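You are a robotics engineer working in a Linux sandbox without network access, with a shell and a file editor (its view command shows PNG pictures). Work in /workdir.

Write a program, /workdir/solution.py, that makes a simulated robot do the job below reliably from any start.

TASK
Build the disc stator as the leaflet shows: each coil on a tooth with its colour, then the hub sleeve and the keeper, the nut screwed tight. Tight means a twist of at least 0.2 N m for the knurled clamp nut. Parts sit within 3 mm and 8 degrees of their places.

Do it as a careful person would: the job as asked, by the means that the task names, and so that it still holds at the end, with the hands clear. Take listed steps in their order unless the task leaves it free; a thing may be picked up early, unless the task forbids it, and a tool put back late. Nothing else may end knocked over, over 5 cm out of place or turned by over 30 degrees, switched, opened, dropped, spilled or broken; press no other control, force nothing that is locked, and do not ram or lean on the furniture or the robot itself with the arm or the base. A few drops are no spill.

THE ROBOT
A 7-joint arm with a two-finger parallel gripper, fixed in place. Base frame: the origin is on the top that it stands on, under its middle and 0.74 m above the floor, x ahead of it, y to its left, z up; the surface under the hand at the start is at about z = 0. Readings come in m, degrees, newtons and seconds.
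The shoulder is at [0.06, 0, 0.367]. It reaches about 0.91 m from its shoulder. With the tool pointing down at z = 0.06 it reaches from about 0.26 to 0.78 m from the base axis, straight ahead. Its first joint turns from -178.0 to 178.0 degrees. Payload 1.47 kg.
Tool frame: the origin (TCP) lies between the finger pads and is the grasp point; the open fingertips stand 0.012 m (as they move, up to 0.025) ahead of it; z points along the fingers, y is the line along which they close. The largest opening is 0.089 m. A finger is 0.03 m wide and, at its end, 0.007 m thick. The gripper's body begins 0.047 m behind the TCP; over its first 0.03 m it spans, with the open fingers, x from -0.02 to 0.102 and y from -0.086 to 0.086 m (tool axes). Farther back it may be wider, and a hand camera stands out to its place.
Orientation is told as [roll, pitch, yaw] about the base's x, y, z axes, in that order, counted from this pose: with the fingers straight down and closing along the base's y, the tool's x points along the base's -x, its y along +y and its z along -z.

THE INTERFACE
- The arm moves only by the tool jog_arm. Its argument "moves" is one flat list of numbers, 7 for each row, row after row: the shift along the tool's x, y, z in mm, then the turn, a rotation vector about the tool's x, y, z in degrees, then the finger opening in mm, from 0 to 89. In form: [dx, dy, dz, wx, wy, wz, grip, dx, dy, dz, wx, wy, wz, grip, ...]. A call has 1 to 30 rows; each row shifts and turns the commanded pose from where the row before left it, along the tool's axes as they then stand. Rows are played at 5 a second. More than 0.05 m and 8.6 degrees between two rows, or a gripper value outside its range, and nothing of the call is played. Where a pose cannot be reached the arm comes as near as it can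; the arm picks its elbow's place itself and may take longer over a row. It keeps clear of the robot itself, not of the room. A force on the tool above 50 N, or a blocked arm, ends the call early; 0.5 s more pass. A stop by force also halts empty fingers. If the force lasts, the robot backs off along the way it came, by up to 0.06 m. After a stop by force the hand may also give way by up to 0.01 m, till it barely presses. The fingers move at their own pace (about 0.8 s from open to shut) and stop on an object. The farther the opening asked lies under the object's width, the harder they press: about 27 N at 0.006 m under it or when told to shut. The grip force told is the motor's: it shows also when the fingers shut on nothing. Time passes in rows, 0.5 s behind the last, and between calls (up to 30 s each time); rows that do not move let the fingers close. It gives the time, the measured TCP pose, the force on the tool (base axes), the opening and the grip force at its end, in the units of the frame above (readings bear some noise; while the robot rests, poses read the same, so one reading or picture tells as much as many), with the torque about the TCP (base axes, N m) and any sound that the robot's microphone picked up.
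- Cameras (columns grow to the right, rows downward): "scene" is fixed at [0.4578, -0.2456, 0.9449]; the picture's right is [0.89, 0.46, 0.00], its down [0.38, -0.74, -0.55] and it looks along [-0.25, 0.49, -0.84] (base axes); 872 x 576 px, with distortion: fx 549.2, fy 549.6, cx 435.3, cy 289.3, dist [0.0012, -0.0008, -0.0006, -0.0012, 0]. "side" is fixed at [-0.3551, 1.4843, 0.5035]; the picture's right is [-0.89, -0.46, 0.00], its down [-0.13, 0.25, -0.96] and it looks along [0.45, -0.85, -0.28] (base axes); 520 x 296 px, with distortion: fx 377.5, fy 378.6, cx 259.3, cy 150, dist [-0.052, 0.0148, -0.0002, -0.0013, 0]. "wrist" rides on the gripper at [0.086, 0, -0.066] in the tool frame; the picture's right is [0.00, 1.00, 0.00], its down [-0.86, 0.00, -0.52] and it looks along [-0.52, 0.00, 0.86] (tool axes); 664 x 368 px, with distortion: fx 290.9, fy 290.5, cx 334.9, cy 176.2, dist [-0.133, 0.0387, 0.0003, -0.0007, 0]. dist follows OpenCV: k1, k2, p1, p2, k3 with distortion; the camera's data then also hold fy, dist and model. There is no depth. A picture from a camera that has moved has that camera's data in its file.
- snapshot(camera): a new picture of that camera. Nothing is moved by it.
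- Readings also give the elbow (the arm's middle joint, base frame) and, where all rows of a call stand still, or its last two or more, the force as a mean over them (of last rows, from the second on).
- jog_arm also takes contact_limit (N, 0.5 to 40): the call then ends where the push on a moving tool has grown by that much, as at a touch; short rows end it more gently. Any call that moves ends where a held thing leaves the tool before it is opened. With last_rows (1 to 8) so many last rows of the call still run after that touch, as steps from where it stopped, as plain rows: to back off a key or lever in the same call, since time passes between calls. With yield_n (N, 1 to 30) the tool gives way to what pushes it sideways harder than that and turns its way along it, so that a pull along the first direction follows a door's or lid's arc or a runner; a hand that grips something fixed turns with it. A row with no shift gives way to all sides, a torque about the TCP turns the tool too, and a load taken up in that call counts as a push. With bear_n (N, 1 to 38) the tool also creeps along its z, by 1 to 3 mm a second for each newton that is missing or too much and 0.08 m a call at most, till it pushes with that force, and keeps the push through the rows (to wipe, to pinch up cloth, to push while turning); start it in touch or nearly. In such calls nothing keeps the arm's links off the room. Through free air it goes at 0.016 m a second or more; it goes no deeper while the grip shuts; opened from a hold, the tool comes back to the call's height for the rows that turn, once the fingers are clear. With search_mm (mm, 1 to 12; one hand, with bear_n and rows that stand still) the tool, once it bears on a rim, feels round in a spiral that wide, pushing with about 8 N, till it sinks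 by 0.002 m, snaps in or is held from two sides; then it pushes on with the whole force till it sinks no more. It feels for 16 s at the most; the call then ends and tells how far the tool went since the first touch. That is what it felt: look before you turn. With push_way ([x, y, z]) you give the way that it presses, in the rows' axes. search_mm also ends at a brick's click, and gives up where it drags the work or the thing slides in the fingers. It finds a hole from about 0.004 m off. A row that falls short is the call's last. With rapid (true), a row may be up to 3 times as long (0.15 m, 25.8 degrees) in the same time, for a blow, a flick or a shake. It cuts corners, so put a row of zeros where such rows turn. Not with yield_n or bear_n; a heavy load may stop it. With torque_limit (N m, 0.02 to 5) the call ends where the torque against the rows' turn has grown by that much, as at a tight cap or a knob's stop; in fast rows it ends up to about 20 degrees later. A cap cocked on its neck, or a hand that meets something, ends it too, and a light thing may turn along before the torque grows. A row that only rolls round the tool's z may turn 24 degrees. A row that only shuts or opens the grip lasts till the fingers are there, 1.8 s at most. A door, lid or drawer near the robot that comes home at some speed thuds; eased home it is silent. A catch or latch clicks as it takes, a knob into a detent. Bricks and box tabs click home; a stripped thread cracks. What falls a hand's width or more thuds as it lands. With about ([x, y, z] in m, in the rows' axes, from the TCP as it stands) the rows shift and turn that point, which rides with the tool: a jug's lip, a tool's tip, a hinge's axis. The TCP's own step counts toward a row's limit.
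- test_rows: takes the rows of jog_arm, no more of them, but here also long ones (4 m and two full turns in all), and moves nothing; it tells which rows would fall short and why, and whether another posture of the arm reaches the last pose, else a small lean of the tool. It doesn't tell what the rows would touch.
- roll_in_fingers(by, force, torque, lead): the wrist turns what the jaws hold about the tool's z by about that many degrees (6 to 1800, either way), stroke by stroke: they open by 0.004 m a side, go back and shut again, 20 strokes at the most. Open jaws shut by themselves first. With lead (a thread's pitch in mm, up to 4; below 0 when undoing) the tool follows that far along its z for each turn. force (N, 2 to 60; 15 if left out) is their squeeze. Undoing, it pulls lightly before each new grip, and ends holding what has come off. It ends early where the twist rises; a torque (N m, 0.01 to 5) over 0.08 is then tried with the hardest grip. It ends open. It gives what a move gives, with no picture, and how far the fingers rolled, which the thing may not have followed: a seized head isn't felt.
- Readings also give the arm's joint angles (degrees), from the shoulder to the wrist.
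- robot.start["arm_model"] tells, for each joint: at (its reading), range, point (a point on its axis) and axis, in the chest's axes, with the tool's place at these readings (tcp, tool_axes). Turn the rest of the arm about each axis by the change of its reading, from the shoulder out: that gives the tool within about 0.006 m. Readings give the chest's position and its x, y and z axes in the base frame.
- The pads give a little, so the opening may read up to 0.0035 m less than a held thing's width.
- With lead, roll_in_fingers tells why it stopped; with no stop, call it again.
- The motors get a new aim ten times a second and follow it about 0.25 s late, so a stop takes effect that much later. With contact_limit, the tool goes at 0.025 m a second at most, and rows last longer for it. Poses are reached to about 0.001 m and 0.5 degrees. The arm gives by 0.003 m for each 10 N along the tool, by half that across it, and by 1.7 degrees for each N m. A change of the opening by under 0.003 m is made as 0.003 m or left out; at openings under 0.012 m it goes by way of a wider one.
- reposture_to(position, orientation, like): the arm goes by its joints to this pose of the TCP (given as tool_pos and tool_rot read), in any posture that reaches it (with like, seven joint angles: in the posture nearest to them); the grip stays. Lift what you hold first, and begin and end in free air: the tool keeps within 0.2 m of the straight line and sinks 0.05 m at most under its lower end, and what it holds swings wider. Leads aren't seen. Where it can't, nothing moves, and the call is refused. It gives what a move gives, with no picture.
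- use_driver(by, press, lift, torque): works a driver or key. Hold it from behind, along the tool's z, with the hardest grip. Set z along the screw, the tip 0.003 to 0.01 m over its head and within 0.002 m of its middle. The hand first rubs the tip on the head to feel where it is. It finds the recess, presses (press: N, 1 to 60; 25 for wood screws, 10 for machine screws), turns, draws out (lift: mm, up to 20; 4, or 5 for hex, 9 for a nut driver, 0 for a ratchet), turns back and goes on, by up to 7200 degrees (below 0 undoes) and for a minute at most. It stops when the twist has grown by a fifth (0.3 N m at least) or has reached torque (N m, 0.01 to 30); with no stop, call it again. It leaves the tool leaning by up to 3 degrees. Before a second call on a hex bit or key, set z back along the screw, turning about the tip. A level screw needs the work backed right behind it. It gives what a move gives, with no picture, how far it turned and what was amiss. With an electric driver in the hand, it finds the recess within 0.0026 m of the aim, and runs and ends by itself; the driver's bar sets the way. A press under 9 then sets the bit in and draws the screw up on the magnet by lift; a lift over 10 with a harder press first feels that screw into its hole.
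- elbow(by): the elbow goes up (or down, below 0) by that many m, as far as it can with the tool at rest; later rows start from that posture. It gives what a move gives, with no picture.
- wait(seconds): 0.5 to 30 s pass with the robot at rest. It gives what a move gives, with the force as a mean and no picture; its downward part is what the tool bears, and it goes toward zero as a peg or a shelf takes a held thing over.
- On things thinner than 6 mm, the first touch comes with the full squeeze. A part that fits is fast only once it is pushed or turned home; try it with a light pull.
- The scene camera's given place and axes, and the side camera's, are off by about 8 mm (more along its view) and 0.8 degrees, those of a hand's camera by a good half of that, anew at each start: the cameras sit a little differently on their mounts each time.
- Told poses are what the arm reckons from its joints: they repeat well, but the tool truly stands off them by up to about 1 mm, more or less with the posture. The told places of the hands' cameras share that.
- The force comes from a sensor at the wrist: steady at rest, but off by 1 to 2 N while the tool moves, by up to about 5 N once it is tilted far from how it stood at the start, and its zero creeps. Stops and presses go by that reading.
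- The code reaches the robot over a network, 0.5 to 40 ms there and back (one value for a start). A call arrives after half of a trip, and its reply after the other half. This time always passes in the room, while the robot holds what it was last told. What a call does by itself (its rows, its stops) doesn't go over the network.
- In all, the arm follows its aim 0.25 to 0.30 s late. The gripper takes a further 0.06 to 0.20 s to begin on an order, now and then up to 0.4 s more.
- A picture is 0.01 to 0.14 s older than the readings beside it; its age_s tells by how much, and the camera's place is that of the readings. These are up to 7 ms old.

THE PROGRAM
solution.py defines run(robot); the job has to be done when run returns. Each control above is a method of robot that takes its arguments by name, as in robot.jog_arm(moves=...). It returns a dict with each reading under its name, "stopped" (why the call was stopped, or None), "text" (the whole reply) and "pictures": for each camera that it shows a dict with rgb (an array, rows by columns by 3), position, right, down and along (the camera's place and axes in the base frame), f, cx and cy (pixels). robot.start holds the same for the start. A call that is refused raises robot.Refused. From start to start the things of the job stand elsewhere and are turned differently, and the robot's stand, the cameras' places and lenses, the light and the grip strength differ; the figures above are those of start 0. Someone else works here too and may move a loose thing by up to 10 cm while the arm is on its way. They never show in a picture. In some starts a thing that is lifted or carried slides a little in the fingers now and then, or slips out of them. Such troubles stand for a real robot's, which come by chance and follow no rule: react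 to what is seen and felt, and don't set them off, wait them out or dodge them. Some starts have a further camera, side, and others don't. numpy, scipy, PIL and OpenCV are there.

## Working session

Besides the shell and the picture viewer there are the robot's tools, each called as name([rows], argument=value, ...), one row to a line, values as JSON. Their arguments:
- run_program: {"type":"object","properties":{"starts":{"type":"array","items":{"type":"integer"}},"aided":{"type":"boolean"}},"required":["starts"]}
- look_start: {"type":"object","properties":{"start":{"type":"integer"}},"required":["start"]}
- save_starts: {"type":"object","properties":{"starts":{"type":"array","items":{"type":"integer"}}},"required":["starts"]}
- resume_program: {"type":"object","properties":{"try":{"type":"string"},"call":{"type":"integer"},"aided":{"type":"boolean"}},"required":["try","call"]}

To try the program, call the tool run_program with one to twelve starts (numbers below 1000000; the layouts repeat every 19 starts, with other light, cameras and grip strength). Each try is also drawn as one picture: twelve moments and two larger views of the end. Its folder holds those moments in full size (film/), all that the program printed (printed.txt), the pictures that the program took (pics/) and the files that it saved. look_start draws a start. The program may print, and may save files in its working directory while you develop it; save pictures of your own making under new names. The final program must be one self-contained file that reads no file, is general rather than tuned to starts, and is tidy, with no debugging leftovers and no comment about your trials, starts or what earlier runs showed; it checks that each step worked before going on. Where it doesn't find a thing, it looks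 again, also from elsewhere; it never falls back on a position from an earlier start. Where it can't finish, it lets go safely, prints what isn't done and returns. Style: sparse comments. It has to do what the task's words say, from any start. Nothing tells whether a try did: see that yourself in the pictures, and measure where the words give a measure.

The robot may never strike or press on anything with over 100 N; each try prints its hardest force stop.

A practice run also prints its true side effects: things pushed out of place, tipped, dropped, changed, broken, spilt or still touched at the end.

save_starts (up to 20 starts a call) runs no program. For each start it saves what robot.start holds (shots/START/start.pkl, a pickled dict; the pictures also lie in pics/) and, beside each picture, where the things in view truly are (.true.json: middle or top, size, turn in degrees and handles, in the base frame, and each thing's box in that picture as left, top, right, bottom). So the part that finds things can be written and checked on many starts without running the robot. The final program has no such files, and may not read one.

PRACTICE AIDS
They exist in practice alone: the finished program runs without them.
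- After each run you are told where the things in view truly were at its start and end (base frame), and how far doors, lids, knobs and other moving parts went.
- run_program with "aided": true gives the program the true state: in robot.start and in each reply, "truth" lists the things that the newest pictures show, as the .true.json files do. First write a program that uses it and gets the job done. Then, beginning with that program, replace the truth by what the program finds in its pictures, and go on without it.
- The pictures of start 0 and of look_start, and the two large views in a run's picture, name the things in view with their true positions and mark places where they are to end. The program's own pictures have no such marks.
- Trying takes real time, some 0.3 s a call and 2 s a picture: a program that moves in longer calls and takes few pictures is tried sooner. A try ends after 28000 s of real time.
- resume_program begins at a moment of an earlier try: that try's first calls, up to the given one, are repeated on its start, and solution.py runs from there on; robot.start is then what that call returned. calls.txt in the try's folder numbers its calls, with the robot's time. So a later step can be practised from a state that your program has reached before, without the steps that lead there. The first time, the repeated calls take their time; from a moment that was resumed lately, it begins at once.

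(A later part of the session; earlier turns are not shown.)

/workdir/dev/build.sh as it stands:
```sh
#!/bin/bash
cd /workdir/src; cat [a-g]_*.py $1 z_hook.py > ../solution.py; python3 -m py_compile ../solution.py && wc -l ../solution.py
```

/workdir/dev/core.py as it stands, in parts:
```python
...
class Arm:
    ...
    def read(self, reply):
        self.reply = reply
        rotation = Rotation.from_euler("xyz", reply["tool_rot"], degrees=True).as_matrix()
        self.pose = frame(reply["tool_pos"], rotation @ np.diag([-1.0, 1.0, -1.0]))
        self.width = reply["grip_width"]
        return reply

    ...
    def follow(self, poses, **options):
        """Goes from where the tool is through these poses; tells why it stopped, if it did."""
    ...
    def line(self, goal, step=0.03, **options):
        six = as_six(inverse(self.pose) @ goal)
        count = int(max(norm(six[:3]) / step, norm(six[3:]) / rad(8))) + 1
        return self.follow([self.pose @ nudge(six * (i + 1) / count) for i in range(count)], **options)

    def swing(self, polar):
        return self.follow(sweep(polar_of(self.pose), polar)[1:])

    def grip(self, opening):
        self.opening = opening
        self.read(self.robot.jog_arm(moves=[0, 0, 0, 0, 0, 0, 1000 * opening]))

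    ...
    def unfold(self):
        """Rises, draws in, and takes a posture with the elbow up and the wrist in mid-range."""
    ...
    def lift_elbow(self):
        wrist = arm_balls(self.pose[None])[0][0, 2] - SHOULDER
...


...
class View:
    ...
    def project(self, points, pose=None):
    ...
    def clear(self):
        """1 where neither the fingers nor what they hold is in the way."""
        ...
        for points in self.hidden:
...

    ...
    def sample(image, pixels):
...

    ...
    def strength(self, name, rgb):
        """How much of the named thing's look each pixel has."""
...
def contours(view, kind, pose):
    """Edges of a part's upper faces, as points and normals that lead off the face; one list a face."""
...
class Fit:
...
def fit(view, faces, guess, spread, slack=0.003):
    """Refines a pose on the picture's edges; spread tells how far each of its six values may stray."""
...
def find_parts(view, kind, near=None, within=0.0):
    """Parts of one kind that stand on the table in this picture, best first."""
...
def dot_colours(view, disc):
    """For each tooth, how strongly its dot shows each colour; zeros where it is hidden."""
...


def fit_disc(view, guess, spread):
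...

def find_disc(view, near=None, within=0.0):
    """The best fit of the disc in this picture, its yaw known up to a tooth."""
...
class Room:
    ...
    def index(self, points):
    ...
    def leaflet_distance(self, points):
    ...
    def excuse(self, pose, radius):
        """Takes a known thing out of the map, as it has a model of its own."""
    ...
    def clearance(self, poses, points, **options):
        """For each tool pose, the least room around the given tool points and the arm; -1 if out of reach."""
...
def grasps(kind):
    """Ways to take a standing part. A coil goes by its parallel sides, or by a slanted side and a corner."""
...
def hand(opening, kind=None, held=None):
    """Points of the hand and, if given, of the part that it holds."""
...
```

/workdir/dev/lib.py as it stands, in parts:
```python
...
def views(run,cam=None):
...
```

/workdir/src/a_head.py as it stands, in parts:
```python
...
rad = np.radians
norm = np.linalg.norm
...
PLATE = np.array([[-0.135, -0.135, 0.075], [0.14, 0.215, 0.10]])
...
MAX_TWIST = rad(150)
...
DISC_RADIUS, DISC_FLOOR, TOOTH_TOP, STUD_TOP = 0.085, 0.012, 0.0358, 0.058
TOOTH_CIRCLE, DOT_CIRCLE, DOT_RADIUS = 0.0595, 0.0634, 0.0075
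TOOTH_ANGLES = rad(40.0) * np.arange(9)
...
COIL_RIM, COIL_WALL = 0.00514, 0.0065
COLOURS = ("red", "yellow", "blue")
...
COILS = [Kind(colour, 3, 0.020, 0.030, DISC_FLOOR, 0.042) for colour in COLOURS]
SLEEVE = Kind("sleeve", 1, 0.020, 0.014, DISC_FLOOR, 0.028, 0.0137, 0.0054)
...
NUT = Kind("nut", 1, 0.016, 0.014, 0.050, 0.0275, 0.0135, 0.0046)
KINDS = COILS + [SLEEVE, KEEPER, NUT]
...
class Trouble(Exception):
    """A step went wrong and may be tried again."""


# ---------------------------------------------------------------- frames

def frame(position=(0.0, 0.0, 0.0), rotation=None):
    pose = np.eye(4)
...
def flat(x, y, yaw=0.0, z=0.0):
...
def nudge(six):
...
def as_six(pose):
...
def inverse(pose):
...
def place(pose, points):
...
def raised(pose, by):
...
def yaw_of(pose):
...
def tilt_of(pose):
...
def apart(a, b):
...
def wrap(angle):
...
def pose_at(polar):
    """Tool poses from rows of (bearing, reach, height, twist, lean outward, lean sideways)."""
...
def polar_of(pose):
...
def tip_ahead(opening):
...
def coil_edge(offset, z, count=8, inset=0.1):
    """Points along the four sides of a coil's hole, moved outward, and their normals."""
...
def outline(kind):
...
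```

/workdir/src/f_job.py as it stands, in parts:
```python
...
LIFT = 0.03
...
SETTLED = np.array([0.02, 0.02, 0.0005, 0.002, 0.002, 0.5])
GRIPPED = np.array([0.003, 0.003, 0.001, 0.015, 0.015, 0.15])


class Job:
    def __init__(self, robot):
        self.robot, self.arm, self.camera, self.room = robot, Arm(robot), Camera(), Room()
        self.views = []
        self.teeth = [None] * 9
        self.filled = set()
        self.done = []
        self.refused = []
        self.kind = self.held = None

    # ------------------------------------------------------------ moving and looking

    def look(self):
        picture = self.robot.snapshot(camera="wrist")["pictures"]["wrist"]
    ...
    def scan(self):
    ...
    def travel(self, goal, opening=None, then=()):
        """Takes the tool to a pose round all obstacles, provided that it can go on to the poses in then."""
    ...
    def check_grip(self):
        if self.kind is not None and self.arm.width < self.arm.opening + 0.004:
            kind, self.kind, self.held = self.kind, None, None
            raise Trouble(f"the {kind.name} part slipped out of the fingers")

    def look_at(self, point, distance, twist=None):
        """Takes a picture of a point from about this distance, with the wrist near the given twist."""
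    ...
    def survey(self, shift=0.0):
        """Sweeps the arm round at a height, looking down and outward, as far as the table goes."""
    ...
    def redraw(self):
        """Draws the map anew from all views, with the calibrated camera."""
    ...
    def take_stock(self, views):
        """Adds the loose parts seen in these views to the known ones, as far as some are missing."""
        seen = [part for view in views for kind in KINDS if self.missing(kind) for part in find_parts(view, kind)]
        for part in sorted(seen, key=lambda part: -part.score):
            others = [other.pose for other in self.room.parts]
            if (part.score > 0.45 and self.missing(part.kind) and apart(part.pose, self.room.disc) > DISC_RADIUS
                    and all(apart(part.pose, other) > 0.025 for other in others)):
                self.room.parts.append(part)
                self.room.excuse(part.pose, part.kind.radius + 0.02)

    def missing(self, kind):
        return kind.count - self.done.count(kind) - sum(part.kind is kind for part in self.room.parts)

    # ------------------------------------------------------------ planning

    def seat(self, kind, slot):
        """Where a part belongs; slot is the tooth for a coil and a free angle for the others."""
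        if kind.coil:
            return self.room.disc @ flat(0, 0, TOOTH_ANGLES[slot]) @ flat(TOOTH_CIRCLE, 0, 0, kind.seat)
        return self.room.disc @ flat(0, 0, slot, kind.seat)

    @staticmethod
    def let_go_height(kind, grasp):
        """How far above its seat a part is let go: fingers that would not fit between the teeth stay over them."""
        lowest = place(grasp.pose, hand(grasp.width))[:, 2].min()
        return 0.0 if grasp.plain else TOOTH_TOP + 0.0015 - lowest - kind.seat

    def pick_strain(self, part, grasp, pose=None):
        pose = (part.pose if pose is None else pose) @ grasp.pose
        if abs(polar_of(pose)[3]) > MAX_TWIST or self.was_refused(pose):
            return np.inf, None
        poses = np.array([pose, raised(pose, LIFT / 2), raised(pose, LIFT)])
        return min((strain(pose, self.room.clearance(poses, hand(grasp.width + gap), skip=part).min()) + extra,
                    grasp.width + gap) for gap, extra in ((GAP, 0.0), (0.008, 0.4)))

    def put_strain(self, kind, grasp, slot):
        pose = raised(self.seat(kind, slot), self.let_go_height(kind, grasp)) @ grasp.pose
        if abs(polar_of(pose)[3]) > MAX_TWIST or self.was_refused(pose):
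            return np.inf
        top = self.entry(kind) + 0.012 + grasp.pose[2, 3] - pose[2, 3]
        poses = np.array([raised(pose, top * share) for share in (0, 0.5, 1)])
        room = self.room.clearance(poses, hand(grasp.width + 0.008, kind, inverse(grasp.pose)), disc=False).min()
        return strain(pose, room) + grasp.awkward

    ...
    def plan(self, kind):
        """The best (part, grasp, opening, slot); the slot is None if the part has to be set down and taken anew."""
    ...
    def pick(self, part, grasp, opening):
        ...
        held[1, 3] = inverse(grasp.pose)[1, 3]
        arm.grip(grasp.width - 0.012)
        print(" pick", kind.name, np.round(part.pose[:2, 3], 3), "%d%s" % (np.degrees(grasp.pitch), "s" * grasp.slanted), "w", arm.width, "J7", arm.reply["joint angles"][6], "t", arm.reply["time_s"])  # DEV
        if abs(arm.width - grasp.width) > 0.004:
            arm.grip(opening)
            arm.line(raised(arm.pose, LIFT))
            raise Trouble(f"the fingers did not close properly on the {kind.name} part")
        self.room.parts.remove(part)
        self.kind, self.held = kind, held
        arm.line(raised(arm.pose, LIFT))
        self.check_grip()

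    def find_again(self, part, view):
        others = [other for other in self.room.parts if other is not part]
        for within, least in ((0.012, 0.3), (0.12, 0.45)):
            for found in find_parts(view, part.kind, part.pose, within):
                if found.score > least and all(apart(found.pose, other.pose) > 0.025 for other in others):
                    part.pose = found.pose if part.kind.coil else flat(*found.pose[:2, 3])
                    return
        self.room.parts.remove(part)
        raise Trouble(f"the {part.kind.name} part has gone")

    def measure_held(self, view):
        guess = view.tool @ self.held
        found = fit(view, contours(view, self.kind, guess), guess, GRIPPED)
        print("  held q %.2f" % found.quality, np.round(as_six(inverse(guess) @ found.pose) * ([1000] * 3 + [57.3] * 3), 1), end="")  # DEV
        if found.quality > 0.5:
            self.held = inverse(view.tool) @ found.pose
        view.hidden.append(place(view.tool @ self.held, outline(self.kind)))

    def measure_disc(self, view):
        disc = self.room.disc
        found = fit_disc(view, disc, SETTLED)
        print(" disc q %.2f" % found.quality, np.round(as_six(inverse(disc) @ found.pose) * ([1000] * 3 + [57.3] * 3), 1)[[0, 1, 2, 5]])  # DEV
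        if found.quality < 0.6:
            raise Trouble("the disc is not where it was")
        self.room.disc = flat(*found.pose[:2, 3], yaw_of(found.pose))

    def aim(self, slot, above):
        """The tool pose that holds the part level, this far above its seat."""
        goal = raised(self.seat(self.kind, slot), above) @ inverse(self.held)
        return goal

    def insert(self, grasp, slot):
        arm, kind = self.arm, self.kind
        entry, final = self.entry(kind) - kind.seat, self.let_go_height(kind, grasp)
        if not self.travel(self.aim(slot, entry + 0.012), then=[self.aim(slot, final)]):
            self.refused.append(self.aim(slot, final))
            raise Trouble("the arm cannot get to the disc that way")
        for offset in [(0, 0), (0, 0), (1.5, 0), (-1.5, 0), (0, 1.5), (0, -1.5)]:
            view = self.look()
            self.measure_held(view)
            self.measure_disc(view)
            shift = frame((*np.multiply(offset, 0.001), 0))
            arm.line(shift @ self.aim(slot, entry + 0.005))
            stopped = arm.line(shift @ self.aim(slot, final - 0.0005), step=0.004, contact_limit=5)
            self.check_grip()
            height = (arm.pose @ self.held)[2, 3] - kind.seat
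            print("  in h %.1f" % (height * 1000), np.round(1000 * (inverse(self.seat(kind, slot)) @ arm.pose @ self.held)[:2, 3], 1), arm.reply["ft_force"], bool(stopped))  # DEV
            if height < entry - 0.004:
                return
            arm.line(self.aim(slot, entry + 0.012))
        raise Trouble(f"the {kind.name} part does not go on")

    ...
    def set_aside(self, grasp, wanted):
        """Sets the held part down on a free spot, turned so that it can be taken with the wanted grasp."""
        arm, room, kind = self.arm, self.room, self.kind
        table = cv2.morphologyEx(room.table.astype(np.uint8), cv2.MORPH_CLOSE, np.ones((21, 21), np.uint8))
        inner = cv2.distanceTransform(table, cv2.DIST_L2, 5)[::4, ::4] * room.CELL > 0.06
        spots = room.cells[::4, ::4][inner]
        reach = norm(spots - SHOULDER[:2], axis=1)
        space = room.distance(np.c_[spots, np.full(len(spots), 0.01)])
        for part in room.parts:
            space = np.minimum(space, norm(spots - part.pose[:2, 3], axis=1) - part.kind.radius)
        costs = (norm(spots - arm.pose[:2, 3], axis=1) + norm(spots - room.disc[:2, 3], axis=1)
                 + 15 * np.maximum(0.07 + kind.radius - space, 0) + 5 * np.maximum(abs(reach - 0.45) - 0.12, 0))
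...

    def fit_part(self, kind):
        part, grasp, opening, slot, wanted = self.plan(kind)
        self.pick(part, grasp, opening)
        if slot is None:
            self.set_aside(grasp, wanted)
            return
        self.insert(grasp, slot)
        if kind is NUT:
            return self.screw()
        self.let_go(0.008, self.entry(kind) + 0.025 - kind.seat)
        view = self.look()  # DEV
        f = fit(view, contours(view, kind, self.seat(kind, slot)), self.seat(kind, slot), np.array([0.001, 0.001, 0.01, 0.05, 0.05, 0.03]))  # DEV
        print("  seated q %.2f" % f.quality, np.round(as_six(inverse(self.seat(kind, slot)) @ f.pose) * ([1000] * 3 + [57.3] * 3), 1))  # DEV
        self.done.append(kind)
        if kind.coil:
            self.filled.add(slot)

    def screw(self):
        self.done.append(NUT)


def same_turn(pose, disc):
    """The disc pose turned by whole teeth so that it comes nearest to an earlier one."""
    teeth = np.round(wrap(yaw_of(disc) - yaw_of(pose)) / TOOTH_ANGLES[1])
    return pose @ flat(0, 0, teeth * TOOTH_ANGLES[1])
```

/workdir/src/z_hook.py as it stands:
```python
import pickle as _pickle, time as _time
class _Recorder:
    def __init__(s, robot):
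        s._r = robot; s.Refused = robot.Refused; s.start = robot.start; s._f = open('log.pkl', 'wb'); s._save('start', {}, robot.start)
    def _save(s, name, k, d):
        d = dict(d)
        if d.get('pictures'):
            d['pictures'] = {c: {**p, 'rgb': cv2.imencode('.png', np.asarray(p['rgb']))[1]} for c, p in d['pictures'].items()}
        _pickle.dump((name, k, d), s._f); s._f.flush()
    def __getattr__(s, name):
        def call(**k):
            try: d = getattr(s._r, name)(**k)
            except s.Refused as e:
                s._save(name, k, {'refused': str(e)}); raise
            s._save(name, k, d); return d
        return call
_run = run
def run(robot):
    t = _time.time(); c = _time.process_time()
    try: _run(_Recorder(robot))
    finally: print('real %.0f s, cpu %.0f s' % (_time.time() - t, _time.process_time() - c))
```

```bash
cd /workdir/src; python3 - <<'E'
s=open('f_job.py').read()
a=s.index("    def find_again(self, part, view):")
s=s[:a]+'''    def find_again(self, part, view):
        for within, least in ((0.012, 0.3), (0.12, 0.45)):
            for found in find_parts(view, part.kind, part.pose, within):
                if found.score > least and self.is_new(found, part):
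                    part.pose = found.pose if part.kind.coil else flat(*found.pose[:2, 3])
                    return
        self.room.parts.remove(part)
        self.leads.append(part.pose[:2, 3])
        raise Trouble(f"the {part.kind.name} part has gone")

    def measure_held(self, view):
        """Finds how the part sits in the fingers, in which it may have slid."""
        def attempt(x, z, spread):
            guess = view.tool @ frame((x, 0, z)) @ self.held
            return fit(view, contours(view, self.kind, guess), guess, spread)

        found = attempt(0, 0, GRIPPED)
        slid = max((attempt(x, z, SLID) for x in (0, -0.005, 0.005) for z in (0.001, 0.006)), key=lambda f: f.quality)
        print("  held q %.2f/%.2f" % (found.quality, slid.quality), end="")  # DEV
        if slid.quality > found.quality + 0.15:
            found = slid
        print(np.round(as_six(inverse(view.tool @ self.held) @ found.pose) * ([1000] * 3 + [57.3] * 3), 1), end="")  # DEV
        if found.quality > 0.45:
            self.held = inverse(view.tool) @ found.pose
        view.hidden.append(place(view.tool @ self.held, outline(self.kind)))

    def measure_disc(self, view):
        disc = self.room.disc
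        found = fit_disc(view, disc, SETTLED)
        print(" disc q %.2f" % found.quality, np.round(as_six(inverse(disc) @ found.pose) * ([1000] * 3 + [57.3] * 3), 1)[[0, 1, 2, 5]])  # DEV
        if found.quality < 0.6 or apart(found.pose, disc) > 0.006:
            self.find_disc_again(view)
            raise Trouble("the disc was not where it had been")
        self.room.disc = flat(*found.pose[:2, 3], yaw_of(found.pose))

    def find_disc_again(self, view):
        old = self.room.disc
        for distance, twist in ((0.22, None), (0.30, 0.0), (0.25, rad(90)), (0.25, rad(-90))):
            view = self.look_at(old[:3, 3] + (0, 0, TOOTH_TOP), distance, twist)
            found = find_disc(view, old, 0.14) if view else Fit(old)
            if found.quality > 0.45:
                pose = same_turn(flat(*found.pose[:2, 3], yaw_of(found.pose)), old)
                turns = [pose @ flat(0, 0, angle) for angle in wrap(TOOTH_ANGLES)]
                self.room.disc = max(turns, key=lambda disc: self.likeness(view, disc) - 0.01 * abs(yaw_of(inverse(old) @ disc)))
                return

    def likeness(self, view, disc):
        """How well the dots and the coils fitted so far agree with the disc standing so."""
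        score = sum(COLOURS[i] == colour for i, colour in zip(dot_colours(view, disc).argmax(1), self.teeth))
        for tooth in self.filled:
            seat = disc @ flat(0, 0, TOOTH_ANGLES[tooth]) @ flat(TOOTH_CIRCLE, 0, 0, DISC_FLOOR)
            rim = view.project(place(seat, coil_edge(COIL_RIM / 2, COILS[0].height)[0]))
            score += np.median(view.strength(self.teeth[tooth], view.sample(view.rgb, rim))) > 0.1
        return score

    def aim(self, slot, above):
        """The tool pose that holds the part level, this far above its seat."""
        return raised(self.seat(self.kind, slot), above) @ inverse(self.held)

    def insert(self, slot):
        arm, kind = self.arm, self.kind
        entry = self.entry(kind) - kind.seat
        final = entry - 0.003 if kind is NUT else self.let_go_height(kind, self.grasp)
        if not self.travel(self.aim(slot, entry + 0.012), then=[self.aim(slot, final)]):
            self.refused.append(self.aim(slot, final))
            raise Trouble("the arm cannot get to the disc that way")
        for offset in [(0, 0), (0, 0), (1.5, 0), (-1.5, 0), (0, 1.5), (0, -1.5)]:
            view = self.look()
            self.measure_held(view)
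            self.measure_disc(view)
            shift = frame((*np.multiply(offset, 0.001), 0))
            arm.line(shift @ self.aim(slot, entry + 0.005))
            self.check_grip()
            stopped = arm.line(shift @ self.aim(slot, final - 0.0005), step=0.004, contact_limit=5)
            self.check_grip()
            height = (arm.pose @ self.held)[2, 3] - kind.seat
            print("  in h %.1f" % (height * 1000), np.round(1000 * (inverse(self.seat(kind, slot)) @ arm.pose @ self.held)[:2, 3], 1), arm.reply["ft_force"], bool(stopped))  # DEV
            if self.has_taken() if kind is NUT else height < entry - 0.004:
                return
            arm.line(self.aim(slot, entry + 0.012))
            self.check_grip()
        raise Trouble(f"the {kind.name} part does not go on")

    def has_taken(self):
        """Turns the nut a little on the stud and tells whether it then withstands a light pull."""
        arm = self.arm
        arm.line(arm.pose @ nudge([0, 0, 0.0003, 0, 0, rad(30)]))
        rest, before = arm.pose, arm.reply["ft_force"][2]
        arm.line(raised(rest, 0.0018))
        pull = before - arm.reply["ft_force"][2]
        print("  pull %.1f" % pull, before, np.round(1000 * (arm.pose - rest)[2, 3], 1))  # DEV
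        self.check_grip()
        if pull > 2.0 and arm.reply["ft_force"][2] < self.weight - 1.5:
            arm.line(rest)
            return True
        return False

    def let_go(self, gap, rise):
        arm = self.arm
        self.kind = self.held = None
        arm.grip(arm.width + gap)
        arm.line(raised(arm.pose, rise))

    def confirm(self, kind, slot):
        """Checks that a part that was let go lies on its seat; in doubt, presses it down and feels its height."""
        arm, seat, view = self.arm, self.seat(kind, slot), self.look()
        found = fit(view, contours(view, kind, seat), seat, SEATED)
        error = inverse(seat) @ found.pose
        print("  seated q %.2f" % found.quality, np.round(as_six(error) * ([1000] * 3 + [57.3] * 3), 1))  # DEV
        if found.quality > 0.55 and error[2, 3] < 0.002 and tilt_of(error) < rad(4):
            return
        opening = kind.width - 0.010
        top = frame((0, 0, kind.height + tip_ahead(opening)))
        poses = [top @ frame(rotation=grasp.pose[:3, :3]) for grasp in grasps(kind) if grasp.plain]
        for pose in sorted((seat @ pose for pose in poses), key=lambda pose: abs(polar_of(pose)[3] - polar_of(arm.pose)[3])):
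            above = raised(pose, self.entry(kind) + 0.03 - kind.seat - kind.height)
            if abs(polar_of(pose)[3]) < MAX_TWIST and self.travel(above, opening, [pose]):
                touched = arm.line(raised(pose, -0.005), step=0.004, contact_limit=8)
                height = arm.pose[2, 3] - pose[2, 3]
                print("  pressed %.1f" % (1000 * height), bool(touched))  # DEV
                arm.line(above)
                if touched and height < 0.002:
                    return
                self.leads.append(seat[:2, 3])
                raise Trouble(f"the {kind.name} part is not on its seat")

    def set_aside(self, wanted):
        """Sets the held part down on a free spot, turned so that it can be taken with the wanted grasp."""
        arm, room, kind, grasp = self.arm, self.room, self.kind, self.grasp
''' + s[s.index("        table = cv2.morphologyEx(room.table"):s.index("    def fit_part")] + '''    def fit_part(self, kind):
        self.arm.lift_elbow()
        part, grasp, opening, slot, wanted = self.plan(kind)
        self.pick(part, grasp, opening)
        if slot is None:
            self.set_aside(wanted)
            return
        self.insert(slot)
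        if kind is NUT:
            self.kind = self.held = None
        else:
            self.let_go(0.008, self.entry(kind) + 0.025 - kind.seat)
            self.confirm(kind, slot)
        self.done.append(kind)
        if kind.coil:
            self.filled.add(slot)

    def screw(self):
        """Runs the nut down, then tightens it with the hardest grip until it stands a twist well over 0.2 N m."""
        arm = self.arm
        home = self.seat(NUT, 0.0) @ next(grasp.pose for grasp in grasps(NUT) if grasp.plain)
        start = pose_at([*polar_of(home)[:3], rad(-40), 0, 0])[0]
        for _ in range(10):
            stopped = arm.read(self.robot.roll_in_fingers(by=540, lead=PITCH_MM, torque=0.2))["stopped"]
            print("  roll", np.round(1000 * (arm.pose - home)[:3, 3], 1), stopped)  # DEV
            if stopped or arm.pose[2, 3] < home[2, 3] - 0.002:
                break
        arm.opening = NUT.width + 0.012
        for limit in (0.32, 0.32, 0.27, 0.24, 0.21):
            arm.swing(polar_of(start))
            arm.grip(0.0)
            print("  grip", arm.reply["grip_force"], arm.width, arm.reply["ft_force"], end="")  # DEV
            gripped = abs(arm.width - NUT.width) < 0.004
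            tight = arm.follow([start @ flat(0, 0, angle) for angle in rad(np.arange(3, 80, 3))], torque_limit=limit)
            print(" limit", limit, "%.0f" % np.degrees(polar_of(arm.pose)[3]), arm.reply["moment"][2], (tight or "")[:50])  # DEV
            arm.grip(NUT.width + 0.012)
            if gripped and tight and limit < 0.3:
                self.tight = True
                return
        raise Trouble("the nut is not tight")

    # ------------------------------------------------------------ the whole

    def prepare(self):
        self.arm.unfold()
        self.scan()
        self.survey()
        self.persist(self.calibrate, lambda: self.survey(rad(17)), 3)
        self.redraw()
        self.take_stock(self.views)

    def persist(self, step, remedy, tries):
        for left in reversed(range(tries)):
            try:
                return step()
            except (Trouble, self.robot.Refused) as trouble:
                print("  TROUBLE", trouble, self.arm.reply["time_s"])  # DEV
                if not left:
                    raise
                remedy()

    def recover(self):
        """Empties the hand after a mishap."""
        if self.kind is not None:
            self.persist(lambda: self.kind is None or self.set_aside(self.grasp), lambda: None, 3)

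    def add(self, kind):
        count = self.done.count(kind)
        while self.done.count(kind) == count:
            if self.missing(kind):
                self.search(kind)
            self.fit_part(kind)

    def build(self):
        self.prepare()
        for kind in KINDS:
            for _ in range(kind.count):
                self.persist(lambda: self.add(kind), self.recover, 10)
        self.persist(self.screw, self.recover, 2)

    def withdraw(self):
        """Sets down what is still held and takes the hand clear."""
        arm = self.arm
        if self.kind is not None:
            arm.line(raised(arm.pose, -(arm.pose @ self.held)[2, 3]), step=0.004, contact_limit=4)
            self.let_go(0.008, LIFT)
        for rise in (0.12, 0.08, 0.04):
            poses = [raised(arm.pose, rise * share) for share in (0.5, 1.0)]
            if self.room.clearance(poses, hand(arm.width), disc=False).min() > 0.003:
                arm.line(poses[-1])
                break


def same_turn(pose, disc):
    """The disc pose turned by whole teeth so that it comes nearest to an earlier one."""
    teeth = np.round(wrap(yaw_of(disc) - yaw_of(pose)) / TOOTH_ANGLES[1])
    return pose @ flat(0, 0, teeth * TOOTH_ANGLES[1])
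'''
s=s.replace('''        self.refused = []
        self.kind = self.held = None
''','''        self.refused = []
        self.leads = []
        self.kind = self.held = self.grasp = None
        self.weight = 0.0
        self.tight = False
''')
s=s.replace('''GRIPPED = np.array([0.003, 0.003, 0.001, 0.015, 0.015, 0.15])
''','''GRIPPED = np.array([0.003, 0.003, 0.001, 0.015, 0.015, 0.15])
SLID = np.array([0.004, 0.004, 0.004, 0.06, 0.06, 0.15])
SEATED = np.array([0.001, 0.001, 0.01, 0.05, 0.05, 0.03])
PITCH_MM = 1.25
''')
s=s.replace('''            kind, self.kind, self.held = self.kind, None, None
''','''            kind, self.kind, self.held = self.kind, None, None
            self.leads.append(self.arm.pose[:2, 3])
''')
s=s.replace("self.kind, self.held = kind, held\n","self.kind, self.held, self.grasp = kind, held, grasp\n")
s=s.replace('''            shift = frame((*np.multiply(offset, 0.001), 0))
            arm.line(shift @ self.aim(slot, entry + 0.005))
''','''            shift = frame((*np.multiply(offset, 0.001), 0))
            arm.line(shift @ self.aim(slot, entry + 0.005))
            self.weight = arm.reply["ft_force"][2]
''')
a=s.index("        for part in sorted(seen, key"); b=s.index("    def missing(self")
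s=s[:a]+'''        for part in sorted(seen, key=lambda part: -part.score):
            if part.score > (0.62 if part.kind is SLEEVE else 0.45) and self.missing(part.kind) and self.is_new(part):
                self.room.parts.append(part)
                self.room.excuse(part.pose, part.kind.radius + 0.02)

    def is_new(self, found, but=None):
        return (apart(found.pose, self.room.disc) > DISC_RADIUS and norm(found.pose[:2, 3]) < 0.95
                and all(apart(found.pose, part.pose) > 0.025 for part in self.room.parts if part is not but))

    def unexplained(self):
        """Spots of the table within reach that no picture has shown bare, those most like a lone thing first."""
        room = self.room
        ground = np.dstack([room.cells, np.full(room.SIZE, 0.01)])
        hidden = cv2.morphologyEx((~room.free[0]).astype(np.uint8), cv2.MORPH_OPEN, np.ones((4, 4), np.uint8)) > 0
        hidden &= ((room.cells < PLATE[0, :2] + 0.02) | (room.cells > PLATE[1, :2] - 0.02)).any(2)
        hidden &= norm(room.cells, axis=2) < 0.88
        if room.leaflet is not None:
            hidden &= room.leaflet_distance(ground) > 0.005
        lone, spots = cv2.blur(room.table.astype(np.float32), (21, 21)) * hidden, []
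        while lone.max() > 0.2 and len(spots) < 12:
            spots.append(room.cells[np.unravel_index(lone.argmax(), lone.shape)])
            lone[norm(room.cells - spots[-1], axis=2) < 0.09] = 0
        return spots

    def search(self, kind):
        """Looks for missing parts: where one was last, then at what the map leaves open, then all round again."""
        looks = [(spot, distance, twist) for spot in self.leads
                 for distance, twist in ((0.20, None), (0.30, rad(60)), (0.25, rad(-60)))]
        looks += [(spot, 0.2, None) for spot in self.unexplained()]
        self.leads = []
        for spot, distance, twist in looks:
            view = self.look_at(np.r_[spot, 0.02], distance, twist)
            self.take_stock([view] if view else [])
            print("  search", kind.name, np.round(spot, 2), bool(view), self.missing(kind))  # DEV
            if not self.missing(kind):
                return
        if not any(part.kind is kind for part in self.room.parts):
            count = len(self.views)
            self.survey(rad(17))
            self.take_stock(self.views[count:])
            if not any(part.kind is kind for part in self.room.parts):
                raise Lost(f"a {kind.name} part is nowhere to be seen")

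'''+s[b:]
s=s.replace('''                if not left:
                    raise
''','''                if not left or isinstance(trouble, Lost):
                    raise
''')
s=s.replace('''        self.take_stock(self.views)

    def persist''','''        self.take_stock(self.views)
        print([(p.kind.name[:3], round(float(p.score), 2)) for p in self.room.parts], self.room.leaflet is not None)  # DEV

    def persist''')
s=s.replace("def find_disc_again(self, view):","def find_disc_again(self):").replace("self.find_disc_again(view)","self.find_disc_again()")
open('f_job.py','w').write(s)
h=open('a_head.py').read()
h=h.replace('''    """A step went wrong and may be tried again."""
''','''    """A step went wrong and may be tried again."""


class Lost(Trouble):
    """A part cannot be found anywhere."""
''')
open('a_head.py','w').write(h)
open('g_run.py','w').write('''

def run(robot):
    job = Job(robot)
    try:
        job.build()
    except (Trouble, robot.Refused) as trouble:
        left = [f"{kind.count - job.done.count(kind)} x {kind.name}" for kind in KINDS if job.done.count(kind) < kind.count]
        print(f"Stopped: {trouble}. Not done: {', '.join(left + ['tightening the nut'])}.")
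    else:
        print("The stator is built and the nut is tight.")
    job.withdraw()
''')
z=open('z_hook.py').read()
z=z.replace("        d = dict(d)\n","        d = dict(d)\n        if _JOBS: j = _JOBS[-1]; d['_state'] = (j.kind and j.kind.name, j.held, j.room.disc, j.camera.error)\n")
z=z.replace("class _Recorder:","""_JOBS = []
_init = Job.__init__
def _init2(self, robot): _JOBS.append(self); self.kind = self.held = None; _init(self, robot)
Job.__init__ = _init2
class _Recorder:""")
open('z_hook.py','w').write(z)
E
../dev/build.sh
```

```text
1419 ../solution.py
```

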